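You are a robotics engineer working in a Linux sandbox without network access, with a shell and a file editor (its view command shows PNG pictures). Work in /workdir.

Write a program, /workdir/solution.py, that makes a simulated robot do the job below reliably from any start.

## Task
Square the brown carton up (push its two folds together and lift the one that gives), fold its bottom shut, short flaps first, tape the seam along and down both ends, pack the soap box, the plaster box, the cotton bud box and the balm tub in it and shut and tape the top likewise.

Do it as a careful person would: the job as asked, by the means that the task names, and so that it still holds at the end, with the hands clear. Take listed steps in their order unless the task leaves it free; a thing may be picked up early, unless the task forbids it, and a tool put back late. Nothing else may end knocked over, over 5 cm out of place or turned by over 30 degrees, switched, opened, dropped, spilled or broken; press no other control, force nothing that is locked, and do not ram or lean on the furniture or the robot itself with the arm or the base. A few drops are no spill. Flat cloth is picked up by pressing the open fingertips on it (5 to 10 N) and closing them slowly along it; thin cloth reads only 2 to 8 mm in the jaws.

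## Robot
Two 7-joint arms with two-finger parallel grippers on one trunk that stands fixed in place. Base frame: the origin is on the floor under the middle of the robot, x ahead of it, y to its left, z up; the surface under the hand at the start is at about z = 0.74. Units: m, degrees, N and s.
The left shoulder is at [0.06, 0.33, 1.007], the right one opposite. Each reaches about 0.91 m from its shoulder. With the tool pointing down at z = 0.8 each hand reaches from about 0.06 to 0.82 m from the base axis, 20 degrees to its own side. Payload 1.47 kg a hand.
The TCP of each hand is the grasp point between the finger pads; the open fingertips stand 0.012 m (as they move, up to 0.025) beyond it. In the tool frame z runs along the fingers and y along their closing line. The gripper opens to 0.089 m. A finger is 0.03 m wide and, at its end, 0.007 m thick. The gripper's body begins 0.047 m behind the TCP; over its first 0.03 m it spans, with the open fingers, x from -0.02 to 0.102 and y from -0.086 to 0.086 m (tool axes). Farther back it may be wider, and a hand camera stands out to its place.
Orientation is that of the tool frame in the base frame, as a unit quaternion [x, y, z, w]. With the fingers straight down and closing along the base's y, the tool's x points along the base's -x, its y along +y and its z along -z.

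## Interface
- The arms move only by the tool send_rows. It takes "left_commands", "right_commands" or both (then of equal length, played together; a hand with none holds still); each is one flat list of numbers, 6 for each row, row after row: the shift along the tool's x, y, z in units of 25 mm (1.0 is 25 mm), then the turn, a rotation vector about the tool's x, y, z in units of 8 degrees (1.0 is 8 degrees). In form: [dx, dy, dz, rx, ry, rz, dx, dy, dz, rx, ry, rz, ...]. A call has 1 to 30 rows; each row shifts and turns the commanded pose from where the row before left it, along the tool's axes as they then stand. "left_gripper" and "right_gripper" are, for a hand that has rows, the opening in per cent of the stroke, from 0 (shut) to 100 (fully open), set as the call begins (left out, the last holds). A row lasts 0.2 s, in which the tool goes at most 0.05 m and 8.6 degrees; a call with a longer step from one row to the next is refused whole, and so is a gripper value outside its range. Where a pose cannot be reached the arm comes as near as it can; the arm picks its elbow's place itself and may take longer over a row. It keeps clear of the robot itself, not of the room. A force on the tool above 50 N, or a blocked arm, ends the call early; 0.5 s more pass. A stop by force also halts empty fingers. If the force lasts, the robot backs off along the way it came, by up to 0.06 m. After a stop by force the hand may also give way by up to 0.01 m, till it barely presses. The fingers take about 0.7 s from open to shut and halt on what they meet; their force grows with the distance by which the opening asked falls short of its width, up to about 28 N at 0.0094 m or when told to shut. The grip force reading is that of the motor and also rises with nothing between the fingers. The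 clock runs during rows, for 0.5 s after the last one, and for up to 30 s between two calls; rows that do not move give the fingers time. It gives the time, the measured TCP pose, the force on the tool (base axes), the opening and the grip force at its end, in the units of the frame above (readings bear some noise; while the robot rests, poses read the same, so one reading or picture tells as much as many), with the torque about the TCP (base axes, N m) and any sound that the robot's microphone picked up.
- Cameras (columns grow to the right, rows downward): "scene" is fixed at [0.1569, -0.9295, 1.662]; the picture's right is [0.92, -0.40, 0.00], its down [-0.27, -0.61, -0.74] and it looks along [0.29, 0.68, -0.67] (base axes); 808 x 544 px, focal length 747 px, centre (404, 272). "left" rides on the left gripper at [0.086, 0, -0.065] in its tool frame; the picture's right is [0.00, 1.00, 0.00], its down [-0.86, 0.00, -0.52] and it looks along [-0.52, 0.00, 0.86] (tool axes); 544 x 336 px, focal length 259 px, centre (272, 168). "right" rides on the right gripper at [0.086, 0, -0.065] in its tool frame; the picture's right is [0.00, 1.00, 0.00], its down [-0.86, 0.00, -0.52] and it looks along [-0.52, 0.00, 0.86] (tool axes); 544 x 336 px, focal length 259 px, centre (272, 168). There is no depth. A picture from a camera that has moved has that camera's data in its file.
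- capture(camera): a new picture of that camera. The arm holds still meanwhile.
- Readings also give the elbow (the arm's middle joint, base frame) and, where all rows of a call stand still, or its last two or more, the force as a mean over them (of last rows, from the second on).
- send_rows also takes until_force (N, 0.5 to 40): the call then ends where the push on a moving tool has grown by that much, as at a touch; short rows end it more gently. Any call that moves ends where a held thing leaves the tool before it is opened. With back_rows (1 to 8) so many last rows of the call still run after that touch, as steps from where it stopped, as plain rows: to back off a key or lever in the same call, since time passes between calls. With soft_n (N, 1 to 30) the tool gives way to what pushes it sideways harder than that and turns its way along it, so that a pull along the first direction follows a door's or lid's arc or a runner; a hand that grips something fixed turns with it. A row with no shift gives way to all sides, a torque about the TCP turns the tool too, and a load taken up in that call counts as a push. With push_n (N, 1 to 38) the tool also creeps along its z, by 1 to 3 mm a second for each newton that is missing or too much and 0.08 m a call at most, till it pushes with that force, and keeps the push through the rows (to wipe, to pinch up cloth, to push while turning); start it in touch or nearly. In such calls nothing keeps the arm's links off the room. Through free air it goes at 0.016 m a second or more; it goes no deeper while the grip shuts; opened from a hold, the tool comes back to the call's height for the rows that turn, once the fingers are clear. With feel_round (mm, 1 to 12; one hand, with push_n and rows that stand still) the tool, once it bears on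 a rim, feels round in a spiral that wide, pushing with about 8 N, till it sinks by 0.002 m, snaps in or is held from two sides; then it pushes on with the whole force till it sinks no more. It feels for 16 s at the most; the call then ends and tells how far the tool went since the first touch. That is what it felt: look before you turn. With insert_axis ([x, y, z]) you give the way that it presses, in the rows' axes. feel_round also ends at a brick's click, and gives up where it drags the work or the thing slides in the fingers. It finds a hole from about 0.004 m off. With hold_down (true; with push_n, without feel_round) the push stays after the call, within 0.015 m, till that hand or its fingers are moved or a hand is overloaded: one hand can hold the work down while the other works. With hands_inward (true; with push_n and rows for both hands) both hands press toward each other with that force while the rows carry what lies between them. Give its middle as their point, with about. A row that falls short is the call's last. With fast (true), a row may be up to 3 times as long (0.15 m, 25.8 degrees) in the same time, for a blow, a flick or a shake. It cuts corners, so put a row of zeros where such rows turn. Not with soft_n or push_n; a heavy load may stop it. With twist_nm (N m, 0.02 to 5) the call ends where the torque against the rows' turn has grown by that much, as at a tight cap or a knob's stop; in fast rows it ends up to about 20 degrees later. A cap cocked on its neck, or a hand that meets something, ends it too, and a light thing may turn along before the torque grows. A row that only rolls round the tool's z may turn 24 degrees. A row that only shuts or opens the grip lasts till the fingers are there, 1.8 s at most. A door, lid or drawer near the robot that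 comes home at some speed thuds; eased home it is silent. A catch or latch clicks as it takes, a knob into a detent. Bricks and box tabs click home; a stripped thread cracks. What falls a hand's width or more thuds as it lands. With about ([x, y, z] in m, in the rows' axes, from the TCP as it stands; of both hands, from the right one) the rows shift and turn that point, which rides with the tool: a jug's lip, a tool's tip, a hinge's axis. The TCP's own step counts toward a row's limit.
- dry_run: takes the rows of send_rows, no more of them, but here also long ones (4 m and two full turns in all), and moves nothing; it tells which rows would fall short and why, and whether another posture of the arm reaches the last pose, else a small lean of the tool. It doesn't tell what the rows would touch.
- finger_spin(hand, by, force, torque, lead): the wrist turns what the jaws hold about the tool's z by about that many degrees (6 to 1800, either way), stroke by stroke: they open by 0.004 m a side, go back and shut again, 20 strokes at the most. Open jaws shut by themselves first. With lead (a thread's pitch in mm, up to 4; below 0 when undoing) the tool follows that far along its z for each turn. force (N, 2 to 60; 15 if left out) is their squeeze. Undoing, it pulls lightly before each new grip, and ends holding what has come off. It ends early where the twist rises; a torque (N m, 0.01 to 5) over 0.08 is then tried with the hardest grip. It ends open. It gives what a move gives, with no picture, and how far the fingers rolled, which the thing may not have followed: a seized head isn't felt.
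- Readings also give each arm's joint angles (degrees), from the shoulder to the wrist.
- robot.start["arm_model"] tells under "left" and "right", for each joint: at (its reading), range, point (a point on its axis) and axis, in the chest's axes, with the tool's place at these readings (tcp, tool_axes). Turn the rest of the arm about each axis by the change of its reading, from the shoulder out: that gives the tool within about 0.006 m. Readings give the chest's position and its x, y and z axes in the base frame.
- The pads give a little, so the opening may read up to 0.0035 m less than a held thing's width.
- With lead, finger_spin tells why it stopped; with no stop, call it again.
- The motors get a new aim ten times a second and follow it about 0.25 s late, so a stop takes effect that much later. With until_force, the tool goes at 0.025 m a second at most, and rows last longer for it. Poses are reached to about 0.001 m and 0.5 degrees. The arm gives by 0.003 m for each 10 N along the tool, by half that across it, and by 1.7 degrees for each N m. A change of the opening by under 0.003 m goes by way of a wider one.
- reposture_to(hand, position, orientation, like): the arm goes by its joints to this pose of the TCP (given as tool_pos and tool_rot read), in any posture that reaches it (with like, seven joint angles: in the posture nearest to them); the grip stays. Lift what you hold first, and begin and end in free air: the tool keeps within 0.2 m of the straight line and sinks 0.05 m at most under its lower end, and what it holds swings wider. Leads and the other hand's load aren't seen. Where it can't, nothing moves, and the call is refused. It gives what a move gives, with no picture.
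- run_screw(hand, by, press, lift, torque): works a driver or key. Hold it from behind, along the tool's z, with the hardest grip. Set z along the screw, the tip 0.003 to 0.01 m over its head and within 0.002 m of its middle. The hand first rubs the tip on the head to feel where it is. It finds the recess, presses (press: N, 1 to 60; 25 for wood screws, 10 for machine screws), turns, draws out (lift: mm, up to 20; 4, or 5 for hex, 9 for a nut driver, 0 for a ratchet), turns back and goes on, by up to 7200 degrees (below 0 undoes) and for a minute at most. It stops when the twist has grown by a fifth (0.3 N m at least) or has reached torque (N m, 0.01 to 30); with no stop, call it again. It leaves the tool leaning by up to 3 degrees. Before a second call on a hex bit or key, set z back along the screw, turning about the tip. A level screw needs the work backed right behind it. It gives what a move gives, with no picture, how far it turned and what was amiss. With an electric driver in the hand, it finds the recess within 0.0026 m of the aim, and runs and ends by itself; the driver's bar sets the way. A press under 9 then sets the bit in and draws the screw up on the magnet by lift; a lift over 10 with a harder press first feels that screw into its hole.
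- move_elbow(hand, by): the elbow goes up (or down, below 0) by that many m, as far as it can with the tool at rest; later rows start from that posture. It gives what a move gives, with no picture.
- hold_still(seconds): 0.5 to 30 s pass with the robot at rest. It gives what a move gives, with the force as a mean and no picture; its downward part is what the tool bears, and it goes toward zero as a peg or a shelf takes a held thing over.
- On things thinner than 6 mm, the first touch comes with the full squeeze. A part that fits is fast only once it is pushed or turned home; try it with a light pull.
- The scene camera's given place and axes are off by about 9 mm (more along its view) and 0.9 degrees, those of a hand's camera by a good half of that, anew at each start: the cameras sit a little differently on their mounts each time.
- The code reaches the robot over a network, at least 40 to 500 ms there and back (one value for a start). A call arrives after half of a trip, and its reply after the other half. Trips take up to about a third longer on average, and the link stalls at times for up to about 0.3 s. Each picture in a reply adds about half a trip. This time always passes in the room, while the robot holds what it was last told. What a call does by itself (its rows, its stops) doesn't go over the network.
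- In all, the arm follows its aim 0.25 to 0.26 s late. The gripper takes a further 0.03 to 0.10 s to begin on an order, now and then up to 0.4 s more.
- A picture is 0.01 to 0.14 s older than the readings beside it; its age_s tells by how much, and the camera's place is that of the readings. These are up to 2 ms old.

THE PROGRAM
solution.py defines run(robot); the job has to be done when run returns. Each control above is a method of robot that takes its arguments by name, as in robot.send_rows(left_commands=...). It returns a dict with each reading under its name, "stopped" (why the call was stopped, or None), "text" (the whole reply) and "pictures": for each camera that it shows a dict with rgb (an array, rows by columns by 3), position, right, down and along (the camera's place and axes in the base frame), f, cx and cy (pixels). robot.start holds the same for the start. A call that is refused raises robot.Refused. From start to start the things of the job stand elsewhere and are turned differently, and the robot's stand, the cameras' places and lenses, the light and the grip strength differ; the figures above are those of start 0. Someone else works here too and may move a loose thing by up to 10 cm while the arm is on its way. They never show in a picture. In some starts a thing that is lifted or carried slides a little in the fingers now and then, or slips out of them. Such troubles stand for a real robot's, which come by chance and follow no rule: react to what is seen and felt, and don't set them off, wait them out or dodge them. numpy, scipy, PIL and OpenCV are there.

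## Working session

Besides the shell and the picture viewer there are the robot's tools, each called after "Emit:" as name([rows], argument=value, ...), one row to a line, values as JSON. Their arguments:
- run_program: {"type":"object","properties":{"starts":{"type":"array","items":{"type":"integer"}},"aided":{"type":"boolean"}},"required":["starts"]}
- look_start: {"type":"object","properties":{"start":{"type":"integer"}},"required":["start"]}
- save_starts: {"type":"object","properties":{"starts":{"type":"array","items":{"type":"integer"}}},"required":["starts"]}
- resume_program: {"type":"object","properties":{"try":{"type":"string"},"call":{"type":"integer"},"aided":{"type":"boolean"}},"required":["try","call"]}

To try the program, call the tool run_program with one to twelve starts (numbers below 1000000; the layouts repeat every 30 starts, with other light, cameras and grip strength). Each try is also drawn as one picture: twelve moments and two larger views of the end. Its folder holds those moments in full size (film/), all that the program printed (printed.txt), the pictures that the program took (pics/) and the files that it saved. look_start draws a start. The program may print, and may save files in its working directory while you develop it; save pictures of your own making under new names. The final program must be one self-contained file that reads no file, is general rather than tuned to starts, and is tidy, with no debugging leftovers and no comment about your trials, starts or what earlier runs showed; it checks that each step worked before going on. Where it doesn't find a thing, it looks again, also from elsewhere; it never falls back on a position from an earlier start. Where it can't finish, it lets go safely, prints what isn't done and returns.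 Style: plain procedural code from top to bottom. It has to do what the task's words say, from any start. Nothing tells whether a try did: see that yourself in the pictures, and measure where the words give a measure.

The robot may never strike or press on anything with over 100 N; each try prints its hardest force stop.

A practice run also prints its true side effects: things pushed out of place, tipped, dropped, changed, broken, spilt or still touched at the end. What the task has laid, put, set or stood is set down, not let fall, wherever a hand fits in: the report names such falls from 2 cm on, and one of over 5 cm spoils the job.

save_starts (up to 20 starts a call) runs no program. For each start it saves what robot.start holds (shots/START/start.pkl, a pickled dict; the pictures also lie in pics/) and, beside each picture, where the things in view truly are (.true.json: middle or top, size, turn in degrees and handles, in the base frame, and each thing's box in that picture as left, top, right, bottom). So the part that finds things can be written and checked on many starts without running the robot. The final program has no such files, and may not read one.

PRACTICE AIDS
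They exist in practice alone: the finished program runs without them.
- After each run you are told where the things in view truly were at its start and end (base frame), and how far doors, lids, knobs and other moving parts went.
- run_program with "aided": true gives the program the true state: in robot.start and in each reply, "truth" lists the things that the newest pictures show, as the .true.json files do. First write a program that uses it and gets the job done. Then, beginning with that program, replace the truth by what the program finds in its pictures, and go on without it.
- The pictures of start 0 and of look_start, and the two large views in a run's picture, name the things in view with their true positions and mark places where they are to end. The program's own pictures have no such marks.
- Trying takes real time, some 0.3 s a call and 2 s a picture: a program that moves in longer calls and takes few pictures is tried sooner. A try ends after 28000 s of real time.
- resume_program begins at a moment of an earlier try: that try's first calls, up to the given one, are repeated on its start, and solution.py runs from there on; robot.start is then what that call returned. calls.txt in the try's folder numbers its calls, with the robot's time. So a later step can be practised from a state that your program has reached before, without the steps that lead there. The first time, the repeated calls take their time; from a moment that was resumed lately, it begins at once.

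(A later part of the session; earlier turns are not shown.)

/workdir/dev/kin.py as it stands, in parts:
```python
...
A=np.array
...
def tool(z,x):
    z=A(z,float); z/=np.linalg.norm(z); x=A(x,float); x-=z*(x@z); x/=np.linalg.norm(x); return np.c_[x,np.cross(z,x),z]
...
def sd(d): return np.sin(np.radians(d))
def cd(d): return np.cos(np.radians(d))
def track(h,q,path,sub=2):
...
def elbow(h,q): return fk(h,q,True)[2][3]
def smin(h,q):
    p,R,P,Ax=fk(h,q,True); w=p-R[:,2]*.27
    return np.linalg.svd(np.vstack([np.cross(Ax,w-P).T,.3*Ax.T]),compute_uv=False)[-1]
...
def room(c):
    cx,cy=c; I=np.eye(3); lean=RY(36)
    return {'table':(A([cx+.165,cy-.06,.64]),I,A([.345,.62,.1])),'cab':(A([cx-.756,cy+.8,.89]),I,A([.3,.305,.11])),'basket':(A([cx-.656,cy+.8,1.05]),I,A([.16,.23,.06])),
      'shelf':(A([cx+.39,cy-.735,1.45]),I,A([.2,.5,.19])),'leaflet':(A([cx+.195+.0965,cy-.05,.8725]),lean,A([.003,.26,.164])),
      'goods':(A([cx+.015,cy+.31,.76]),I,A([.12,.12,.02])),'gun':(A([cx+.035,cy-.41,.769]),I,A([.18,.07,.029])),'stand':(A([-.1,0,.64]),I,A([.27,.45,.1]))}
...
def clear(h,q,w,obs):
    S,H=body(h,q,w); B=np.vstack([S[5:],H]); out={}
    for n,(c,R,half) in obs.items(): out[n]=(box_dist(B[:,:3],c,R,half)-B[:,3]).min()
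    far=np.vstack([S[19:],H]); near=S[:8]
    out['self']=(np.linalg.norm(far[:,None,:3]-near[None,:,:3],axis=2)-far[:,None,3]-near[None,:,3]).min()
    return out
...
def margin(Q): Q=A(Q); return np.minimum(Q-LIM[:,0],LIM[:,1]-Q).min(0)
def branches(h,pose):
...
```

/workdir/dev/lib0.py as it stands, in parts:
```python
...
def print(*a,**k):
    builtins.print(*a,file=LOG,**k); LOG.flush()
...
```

```bash
cd /workdir; cat > tmp/s3.py <<'EOF'
import sys; sys.path.insert(0,'/workdir/dev')
from kin import *
ROLLER=A([0.1415,-0.0505,0])
def gunframe(C,t,beta):
    gx=-(cd(beta)*t+sd(beta)*Z); gy=-sd(beta)*t+cd(beta)*Z; G=np.c_[gx,gy,np.cross(gx,gy)]; return C-G@ROLLER,G
def tape(c,t,top):
    e=.125; return [(c-e*t+Z*(top-.045),95),(c-e*t+Z*(top+.012),95),(c+Z*(top+.012),65),(c+e*t+Z*(top+.012),38),(c+e*t+Z*(top-.05),38),(c+e*t+Z*(top-.05),55)]
h='right'
for ag,camx,psi in ((0,1,-90),(0,-1,-90),(20,1,-90),(20,-1,-90),(35,-1,-60),(35,1,-60),(20,1,-75),(20,-1,-75)):
  gp=A([-.062-.02*sd(ag),-.019,.003]); gR=tool([sd(ag),0,-cd(ag)],[camx,0,0])
  t=A([-cd(psi),-sd(psi),0])
  print(ag,camx,psi)
  for cx,x in ((.371,.42),(.571,.53)):
    obs=room((cx,-.005)); obs.pop('gun')
    for top in (.847,):
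        fr=[gunframe(C,t,b) for C,b in tape(A([x,-.06,0]),t,top)]; path=[(o+G@gp,G@gR) for o,G in fr]
        for q in branches(h,path[0]):
          Q=track(h,q,path); m=margin(Q); cl=[clear(h,x,.022,obs) for x in Q]
          k=min(((c[n],n) for c in cl for n in c)); sm=min(smin(h,x) for x in Q)
          if m.min()>-3: print('  ',x,*[Q[i].round().astype(int) for i in (0,4)],elbow(h,Q[4]),'J%d %.0f %s %.3f s%.2f'%(m.argmin()+1,m.min(),k[1],k[0],sm))
EOF
time python3 tmp/s3.py
```

```text
0 1 -90
   0.53 [  15  -17    5  160 -156   55   -8] [  44   46   29   94 -122   86 -100] [ 0.217 -0.145  1.179] J5 19 self 0.087 s0.14
0 -1 -90
   0.42 [-25 -97  99 168 172  14 -66] [ -78  -80  129   58  131  -59 -111] [ 0.038 -0.034  1.023] J5 3 self 0.033 s0.07
   0.53 [  35  -18  -16  160 -157   57  167] [  57   42   11   93 -113   78   84] [ 0.179 -0.126  1.189] J7 8 self 0.086 s0.13
   0.53 [ 33  20  -9 158  24 -87   7] [  70   85    1   27   81  -72 -118] [ 0.161 -0.052  0.978] J6 8 self 0.088 s0.00
20 1 -90
   0.53 [  16  -21   -4  148 -148   20  -23] [  45   56   39   73 -109   96 -115] [ 0.225 -0.12   1.138] J5 27 self 0.118 s0.07
   0.53 [ -41  -15   61  164   17  -44 -168] [ -72  -86   96   78    7   47 -148] [ 0.019 -0.036  1.021] J7 7 self 0.074 s0.05
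   0.53 [-43 -36  60 144 172  13  45] [-93 -74 132  47 152 -64  47] [ 0.117 -0.042  1.055] J5 0 self 0.127 s0.00
20 -1 -90
   0.42 [ -15  -54   46  160  172    1 -128] [-100  -88  136    8  149  -89 -138] [ 0.145 -0.046  0.977] J5 3 self 0.062 s0.00
   0.42 [ 54 -24  -4 176  61 -55 -21] [  70   63   17   64   88  -96 -107] [ 0.141 -0.057  1.095] J6 -1 self 0.027 s0.04
   0.53 [-10  -7  34 162  28 -47  -2] [ -73 -101   80   76   34   52   18] [ 0.023 -0.039  0.958] J2 15 self 0.078 s0.07
   0.53 [  27  -22  -15  149 -145   22  151] [  52   52   27   73 -100   90   67] [ 0.203 -0.111  1.149] J7 24 self 0.116 s0.07
   0.53 [ -22  -24   35  145 -164   14 -174] [-107 -103   19   30  -95  -86 -163] [ 0.163 -0.051  0.987] J7 -0 goods 0.111 s0.01
35 -1 -60
   0.42 [ 15 -25   1 150  87  14 -90] [-24 -90  90 119  33  41   6] [-0.188 -0.165  1.007] J2 26 shelf 0.067 s0.06
   0.42 [ 56 -35 -51 159 -17  -5 -11] [-27 -53 101 120 -28  39  49] [-0.13  -0.175  1.176] J4 22 shelf 0.067 s0.10
   0.53 [ 10  -3   2 129  87  18 -94] [-39 -82  94 117  29  26   4] [-0.132 -0.105  1.042] J2 34 self 0.139 s0.08
   0.53 [ 94 -27 -79 138  19  -5 -44] [-41 -66  98 118  -6  23  29] [-0.111 -0.113  1.118] J4 40 self 0.135 s0.07
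35 1 -60
   0.42 [  61  -36  -62  155  -56   -3 -160] [  58   22   35  114  -84   85 -105] [ 0.114 -0.186  1.262] J7 14 self 0.100 s0.08
   0.42 [  29  -13  -39  143  -97  -28 -110] [ -50  -93   76   79 -140  -60    2] [-0.088 -0.072  1.005] J2 23 shelf 0.120 s0.05
   0.53 [  96  -32  -91  135  -49   -2 -168] [  71   21    4  112  -86   66 -109] [ 0.105 -0.182  1.261] J7 7 self 0.150 s0.09
20 1 -75
   0.42 [ -21  -23   22  175  -26  -49 -155] [ -39  -67  102  112  -23   35 -128] [-0.121 -0.118  1.111] J4 6 self 0.032 s0.06
   0.42 [  32  -37  -23  156 -172   12  -16] [ -67 -104   61   65 -130  -64    9] [-0.013 -0.045  0.961] J5 3 self 0.089 s0.08
   0.42 [ 48 -26 -31 176  10 -45 167] [-76 -65 146  65 127 -66  65] [ 0.018 -0.047  1.089] J4 5 self 0.027 s0.06
   0.53 [ -56    1   60  155  -17  -46 -168] [ -55  -72  101  106  -19   24 -133] [-0.061 -0.071  1.088] J7 7 self 0.101 s0.05
   0.53 [  73  -24  -64  137 -172   16  -24] [  63   33   10  100  -97   73 -103] [ 0.144 -0.146  1.226] J5 3 goods 0.144 s0.08
   0.53 [ 97 -15 -86 156   0 -44 169] [ 77  65  -3  57  96 -72  66] [ 0.125 -0.049  1.082] J7 6 self 0.098 s0.04
20 -1 -75
   0.42 [  7 -21   0 176 -14 -46  11] [-37 -79  97 113  -2  33  37] [-0.141 -0.116  1.058] J4 5 self 0.028 s0.08
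   0.53 [ 69   1 -66 155 -18 -46  14] [  76   65    1   57   93  -73 -114] [ 0.13  -0.051  1.082] J6 21 self 0.101 s0.04
   0.53 [  73  -24  -64  137 -172   16  156] [ 63  33  10 100 -97  73  77] [ 0.144 -0.146  1.226] J5 3 goods 0.144 s0.08
real	0m6.556s
user	0m6.547s
sys	0m0.084s
```

```bash
cd /workdir; ls; ls dev runs
```

```text
dev
pics
runs
shots
solution.py
start0
tmp
dev:
cam.py
e1.py
e2.py
e3.py
e4.py
e5.py
fitik.py
kin.py
lib0.py
mk.sh
mont.py
proxy.py

runs:
003_start0
004_start0
005_start0
006_start5
007_start5
008_start5
009_start5
010_start5
011_start5
012_start5
013_start5
014_start5
015_start5
016_start5
017_start5
018_start5
019_start5
020_start5
021_start5
022_start5
023_start5
024_start5
```

```bash
cd /workdir; cat dev/lib0.py; cat dev/mk.sh; cat dev/e3.py
```

```text
import numpy as np, cv2, time, pickle
from scipy.spatial.transform import Rotation as Rot
np.set_printoptions(precision=4, suppress=True, linewidth=160)
A=np.array
S={}
def init(robot):
    S['robot']=robot; S['last']=robot.start
    for h in ('left','right'): S[h]=meas(h)
def meas(h):
    r=S['last']; return A(r[h+'_tool_pos'],float), Rot.from_quat(r[h+'_tool_rot']).as_matrix()
def RZ(d): return Rot.from_euler('z',d,degrees=True).as_matrix()
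def RY(d): return Rot.from_euler('y',d,degrees=True).as_matrix()
def RX(d): return Rot.from_euler('x',d,degrees=True).as_matrix()
DOWN=np.diag([-1.,1,-1])
def steps(a,b,v,w):
    rv=Rot.from_matrix(a[1].T@b[1]).as_rotvec()
    return int(max(1,np.ceil(np.linalg.norm(b[0]-a[0])/v),np.ceil(np.degrees(np.linalg.norm(rv))/w)))
def interp(a,b,n):
    rv=Rot.from_matrix(a[1].T@b[1]).as_rotvec()
    return [(a[0]+(b[0]-a[0])*k/n,a[1]@Rot.from_rotvec(rv*k/n).as_matrix()) for k in range(1,n+1)]
def rows(a,path):
    out=[]
    for b in path:
        out+=list(a[1].T@(b[0]-a[0])/0.025)+list(np.degrees(Rot.from_matrix(a[1].T@b[1]).as_rotvec())/8); a=b
    return [float(x) for x in out]
def show(tag=''):
    r=S['last']
    print(tag,'t=%.1f'%r['time_s'],'stop=',r['stopped'])
    for h in ('left','right'):
        p,R=meas(h)
        print('   ',h,p,'err',(p-S[h][0])*1000,np.degrees(Rot.from_matrix(R@S[h][1].T).as_rotvec()).round(1),'F',r[h+'_contact_force'],'M',r[h+'_moment'],'w',r[h+'_width'],r[h+'_gripper_force'])
def play(left=None,right=None,lg=None,rg=None,**kw):
    n=len(left or right)
    for i in range(0,n,30):
        a=dict(kw)
        for h,p,g in (('left',left,lg),('right',right,rg)):
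            if p:
                a[h+'_commands']=rows(S[h],p[i:i+30]); S[h]=p[i:i+30][-1]
                if g is not None: a[h+'_gripper']=float(g)
        S['last']=S['robot'].send_rows(**a)
        if S['last']['stopped']:
            for h,p in (('left',left),('right',right)):
                if p: S[h]=meas(h)
            break
    return S['last']
def go(left=None,right=None,v=0.04,w=8,n=1,**kw):
    tg={}
    for h,t in (('left',left),('right',right)):
        if t is not None:
            tg[h]=(A(t[0],float),t[1] if t[1] is not None else S[h][1]); n=max(n,steps(S[h],tg[h],v,w))
    return play(**{h:interp(S[h],t,n) for h,t in tg.items()},**kw)
def truth(pat=''):
    for t in S['last'].get('truth',[]):
        if pat in t['name']: print('      ',{k:v for k,v in t.items() if k not in('box','handles','moves','shut_open')})
CAM_P=A([0.086,0,-0.065]); CAM_R=A([[0,1,0],[-0.8565,0,-0.5163],[-0.5163,0,0.8565]]).T
def campose(target,direction,dist,right):
    a=A(direction,float); a/=np.linalg.norm(a); r=A(right,float); r-=a*(r@a); r/=np.linalg.norm(r); d=np.cross(a,r)
    Rc=np.c_[r,d,a]; R=Rc@CAM_R.T; u,_,vt=np.linalg.svd(R); R=u@vt
    return A(target)-a*dist-R@CAM_P,R
def snap(c):
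    S['last']={**S['last'],**S['robot'].capture(camera=c)}; return S['last']['pictures'][c]
import builtins
LOG=open('log.txt','w')
def print(*a,**k):
    builtins.print(*a,file=LOG,**k); LOG.flush()
def tool(z,x):
    z=A(z,float); z/=np.linalg.norm(z); x=A(x,float); x-=z*(x@z); x/=np.linalg.norm(x); return np.c_[x,np.cross(z,x),z]
def sd(d): return np.sin(np.radians(d))
def cd(d): return np.cos(np.radians(d))
def T(name):
    for t in S['last'].get('truth',[]):
        if t['name']==name: return t
CALL=0
def cs():
    o=[]; w=None
    for t in S['last'].get('truth',[]):
        n=t['name']
        if n=='brown carton': o.append('C%s y%g t%s'%(str(t['centre']).replace(' ',''),t['yaw'],t['tilt']))
        elif n=='red tape gun': o.append('G%s y%g t%s'%(str(t['centre']).replace(' ',''),t['yaw'],t['tilt']))
        elif 'wall' in n: w=180-t['now'] if 'back' in n else t['now']
        elif 'now' in t and abs(t['now'])>0.5: o.append(''.join(x[0] for x in n.split()[2:4])+':%.0f'%t['now'])
    return ' '.join(sorted(o))+(' W%.1f'%w if w is not None else '')
def f3(p,k=1): return ','.join('%.0f'%(x*k) for x in p)
def pr(tag='',hands='lr'):
    r=S['last']; s='#%d %s t=%.0f'%(CALL,tag,r['time_s'])
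    for h in ('left','right'):
        if h[0] not in hands: continue
        p,R=meas(h); s+=' %s[%s] e[%s] F[%s]'%(h[0].upper(),f3(p,1000),f3(p-S[h][0],1000),f3(r[h+'_contact_force']))
        a=np.degrees(Rot.from_matrix(R@S[h][1].T).magnitude())
        if a>2.5: s+=' ROT%.1f'%a
    print(s,cs(),('STOP '+r['stopped'][:90]) if r['stopped'] else '')
def hold(s): S['last']=S['robot'].hold_still(seconds=s)
Z=A([0,0,1.]); X=A([1.,0,0]); Y=A([0,1.,0])
ROLLER=A([0.1415,-0.0505,0])
def gunpose(C,t,beta,grip):
    gx=-(cd(beta)*t+sd(beta)*Z); gy=-sd(beta)*t+cd(beta)*Z; G=np.c_[gx,gy,np.cross(gx,gy)]
    return A(C)+G@(grip[0]-ROLLER),G@grip[1]
def fm(h='right'):
    r=S['last']; print('      F',r[h+'_contact_force'],'M',r[h+'_moment'],'w',r[h+'_width'],r[h+'_gripper_force'],'q',r[h+'_joint angles'],[l for l in r['text'].split('\n') if 'ound' in l or 'heard' in l])
def repo(h,t,like=None):
    kw={} if like is None else {'like':[float(x) for x in like]}
    S['last']=S['robot'].reposture_to(hand=h,position=[float(x) for x in t[0]],orientation=[float(x) for x in Rot.from_matrix(t[1]).as_quat()],**kw); S[h]=t
def tipz(w): return float(np.interp(w,[0,.0127,.036,.0623,.089],[.0243,.0251,.0246,.0208,.0123]))
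def tipat(P,R,off): return A(P)-R@A(off,float),R
def ang(): return float(cs().split('W')[1])
def unit(v): v=A(v,float); return v/np.linalg.norm(v)
def rot(ax,d): return Rot.from_rotvec(unit(ax)*np.radians(d)).as_matrix()
def box():
    """centre, u (right->left), w (front->back), a (bottom->top) from truth"""
    out=[]
    for n in ('back','right','left'):
        t=T('brown carton %s wall'%n)
        if not t: continue
        ax=unit(t['axis']); d=A(t['centre'])-t['pivot']; d=unit(d-ax*(d@ax)); W=180-t['now'] if n=='back' else t['now']
        if n=='back': u=d; w=rot(ax,W)@-u; c=A(t['centre'])-0.0765*w
        else:
            w=d if n=='right' else -d; u=-rot(ax,-W)@w; c=A(t['centre'])+(0.1115*u if n=='right' else -0.1115*u)
        out.append((c,u,w,-ax))
    c,u,w,a=np.mean(out,0)
    return c,unit(u),unit(w),unit(a)
def pb(tag=''):
    pr(tag)
    try: c,u,w,a=box(); print('      box',f3(c,1000),'u',u.round(2),'w',w.round(2),'a',a.round(2))
    except Exception: pass
def qq(): print('      qL',S['last']['left_joint angles'],'qR',S['last']['right_joint angles'])
# ---- kinematics
def rotm(ax,a):
    x,y,z=ax; K=A([[0,-z,y],[z,0,-x],[-y,x,0]]); return np.eye(3)+np.sin(a)*K+(1-np.cos(a))*K@K
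def fk(h,q):
    m=S['robot'].start['arm_model'][h]; CH=A([0,0,1.007]); R=np.eye(3); t=np.zeros(3); P=[];Ax=[]
    for i in range(7):
        ax=unit(m['axis'][i]); p=A(m['point'][i])+CH
        P.append(R@p+t); Ax.append(R@ax)
        Ri=rotm(ax,np.radians(q[i]-m['at'][i])); t=t+R@(p-Ri@p); R=R@Ri
    tcp=R@(A(m['tcp'])+CH)+t; P=A(P); Ax=A(Ax)
    return tcp,R@A(m['tool_axes']).T,np.vstack([np.cross(Ax,tcp-P).T,0.3*Ax.T]),P[3]
def ik(h,pose,q,it=80):
    L=A(S['robot'].start['arm_model'][h]['range']); q=A(q,float)
    for k in range(it):
        p,R,J,_=fk(h,q); e=np.r_[pose[0]-p,0.3*Rot.from_matrix(pose[1]@R.T).as_rotvec()]
        if np.linalg.norm(e)<2e-4: break
        dq=J.T@np.linalg.solve(J@J.T+1e-4*np.eye(6),e); dq*=min(1,0.3/np.abs(dq).max()); q=np.clip(q+np.degrees(dq),L[:,0]+3,L[:,1]-3)
    return q,np.linalg.norm(e)
def ikup(h,pose,q):
    L=A(S['robot'].start['arm_model'][h]['range']); q,e=ik(h,pose,q)
    cost=lambda q:-fk(h,q)[3][2]+.02*(((q-L.mean(1))/(L[:,1]-L[:,0])*2)**8).sum()
    for k in range(60):
        n=np.linalg.svd(fk(h,q)[2])[2][-1]; g=cost(q+n)-cost(q-n)
        if abs(g)<2e-5 or e>1e-3: break
        q,e=ik(h,pose,q-n*np.clip(g*4000,-6,6),20)
    return q,e
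def swing(h,pose,q5=0,q6=70,q7=0):
    q,e=ikup(h,pose,[15,15,0,120,q5,q6,q7])
    if e>1e-3: print('IK FAIL',h,pose,q,e)
    repo(h,pose,q)
FAR=np.diag([1.,-1,-1])
def sidepose(C,e,d,s,half,w=0.0623,a=38):
    n=-s*e; R=tool(cd(a)*n+sd(a)*d,-d)
    return tipat(C+s*e*half,R,[0.015,0,tipz(w)])
def F(h): return A(S['last'][h+'_contact_force'])
#!/bin/bash
# mk.sh "files" [try N]
cd /workdir
{ cat $1; if [ -n "$2" ]; then echo "_SRC='$(ls -d /workdir/runs/$2*)/rec.pkl'; _N=$3"; else echo "_SRC=None; _N=0"; fi; cat dev/proxy.py; } > solution.py
def square():
    c=A(T('brown carton')['centre']); x=c[0]; yl=c[1]+0.11; yh=c[1]-0.11; yr=yh-0.15
    w=0.030; zr=0.748
    def L(y,lean): # leading lower edge of the shut fingers
        R=tool([0,-sd(lean),-cd(lean)],X); return tipat([x,y,max(0.7432,0.7408+0.014*sd(lean))],R,[0,0.007,0.0243])
    def Rr(y,z,lean): # pad edge of the outer finger
        R=tool([0,sd(lean),-cd(lean)],X); return tipat([x,y,z],R,[0,w/2,0.0248])
    up=lambda p,h:(p[0]+[0,0,h],p[1])
    swing('right',up(Rr(yr-0.015,zr,20),0.15)); swing('left',up(L(yl+0.012,10),0.15))
    go(left=up(L(yl+0.012,10),0.03),right=up(Rr(yr-0.015,zr,20),0.03),lg=0,rg=w/0.089*100,n=5)
    go(left=L(yl+0.012,10),right=Rr(yr-0.015,zr,20),v=0.005); pr('down'); fm(); qq()
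    go(left=L(yl-0.018,10),right=Rr(yr+0.015,zr,20),n=10); pr('in')
    p,R=meas('left'); yA=(p+R@[0,0.007,0.0243])[1]; p,R=meas('right'); yC=(p+R@[0,w/2,0.0248])[1]; print('folds',yA,yC,yl,yr)
    def at(t,pre,dz):
        sh=0.04*min(t-2,88)/88
        return L(yA-sh-pre,10+15*np.clip((t-20)/50,0,1)),Rr(yC-sh+0.15*(1-cd(t))+pre*cd(t),zr+0.15*(sd(t)-sd(2))-dz,20)
    th0=2
    for th1 in (8,15,30,45,60,70,80):
        P=[at(t,np.interp(t,[0,10,30,80],[0.018,0.018,0.006,0.002]),np.interp(t,[0,20,60,80],[0,0,0.005,0.007])) for t in np.linspace(th0,th1,6)[1:]]
        play(left=[p[0] for p in P],right=[p[1] for p in P]); pr('th%d'%th1); th0=th1
    snap('right'); snap('scene')
    S['sq']=(x,yA,yC,w,at)
def run(robot):
    init(robot)
    square()
    x,yA,yC,w,at=S['sq']
    yB=yC-0.04+0.15
    def top(t,dz,lean=0):
        R=tool([0,sd(lean),-cd(lean)],X); return tipat([x,yB-0.15*cd(t),0.7465+0.15*sd(t)-dz],R,[0,w/2,0.0248])
    print(S['right'][0],top(80,0.0107,20)[0])
    go(left=(S['left'][0]+[0,0.002,0],None),right=top(86,0.010,10),n=6); pr('press')
    go(left=(S['left'][0]+[0,0.003,0],None),right=top(92,0.007,2),n=6); pr('press')
    go(left=(S['left'][0]+[0,0.012,0.004],None),n=3); pr('left off')
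    go(left=(S['left'][0]+[0,0.12,0.16],None)); pr('left away')
    def dz(t): return np.interp(t,[85,110,125],[0.005,0.003,0.001])
    def arc(a,b):
        play(right=[top(t,dz(t)) for t in np.linspace(a,b,int(abs(a-b)/3)+2)[1:]]); pr('arc %d'%b,'r')
        assert abs(ang()-b)<25
    arc(92,100); arc(100,115); arc(115,125)
    cur=125
    for mx,secs in ((130,0),(130,5),(130,10),(130,30),(135,0),(135,30),(140,0),(140,30)):
        arc(cur,mx)
        if secs: hold(secs)
        arc(mx,80); go(right=top(80,-0.008),n=3); hold(2); pr('=== rest after %d %ds'%(mx,secs),'r')
        W=ang()
        c=A(T('brown carton')['centre']); yB=c[1]-0.11
        if W<82:
            go(right=top(W,-0.012),n=3); l=at(80,0.002,0)[0]; l=(l[0]+[0,c[1]+0.045+0.005,0],l[1]); go(left=(l[0]+[0,0.02,0.01],l[1])); go(left=l,n=3); go(right=top(W,0.005),n=3); arc(W,90);  go(left=(S['left'][0]+[0,0.12,0.16],None)); cur=90
        else:
            go(right=top(W,-0.008),n=3); go(right=top(W,0.005),n=3); cur=W
```

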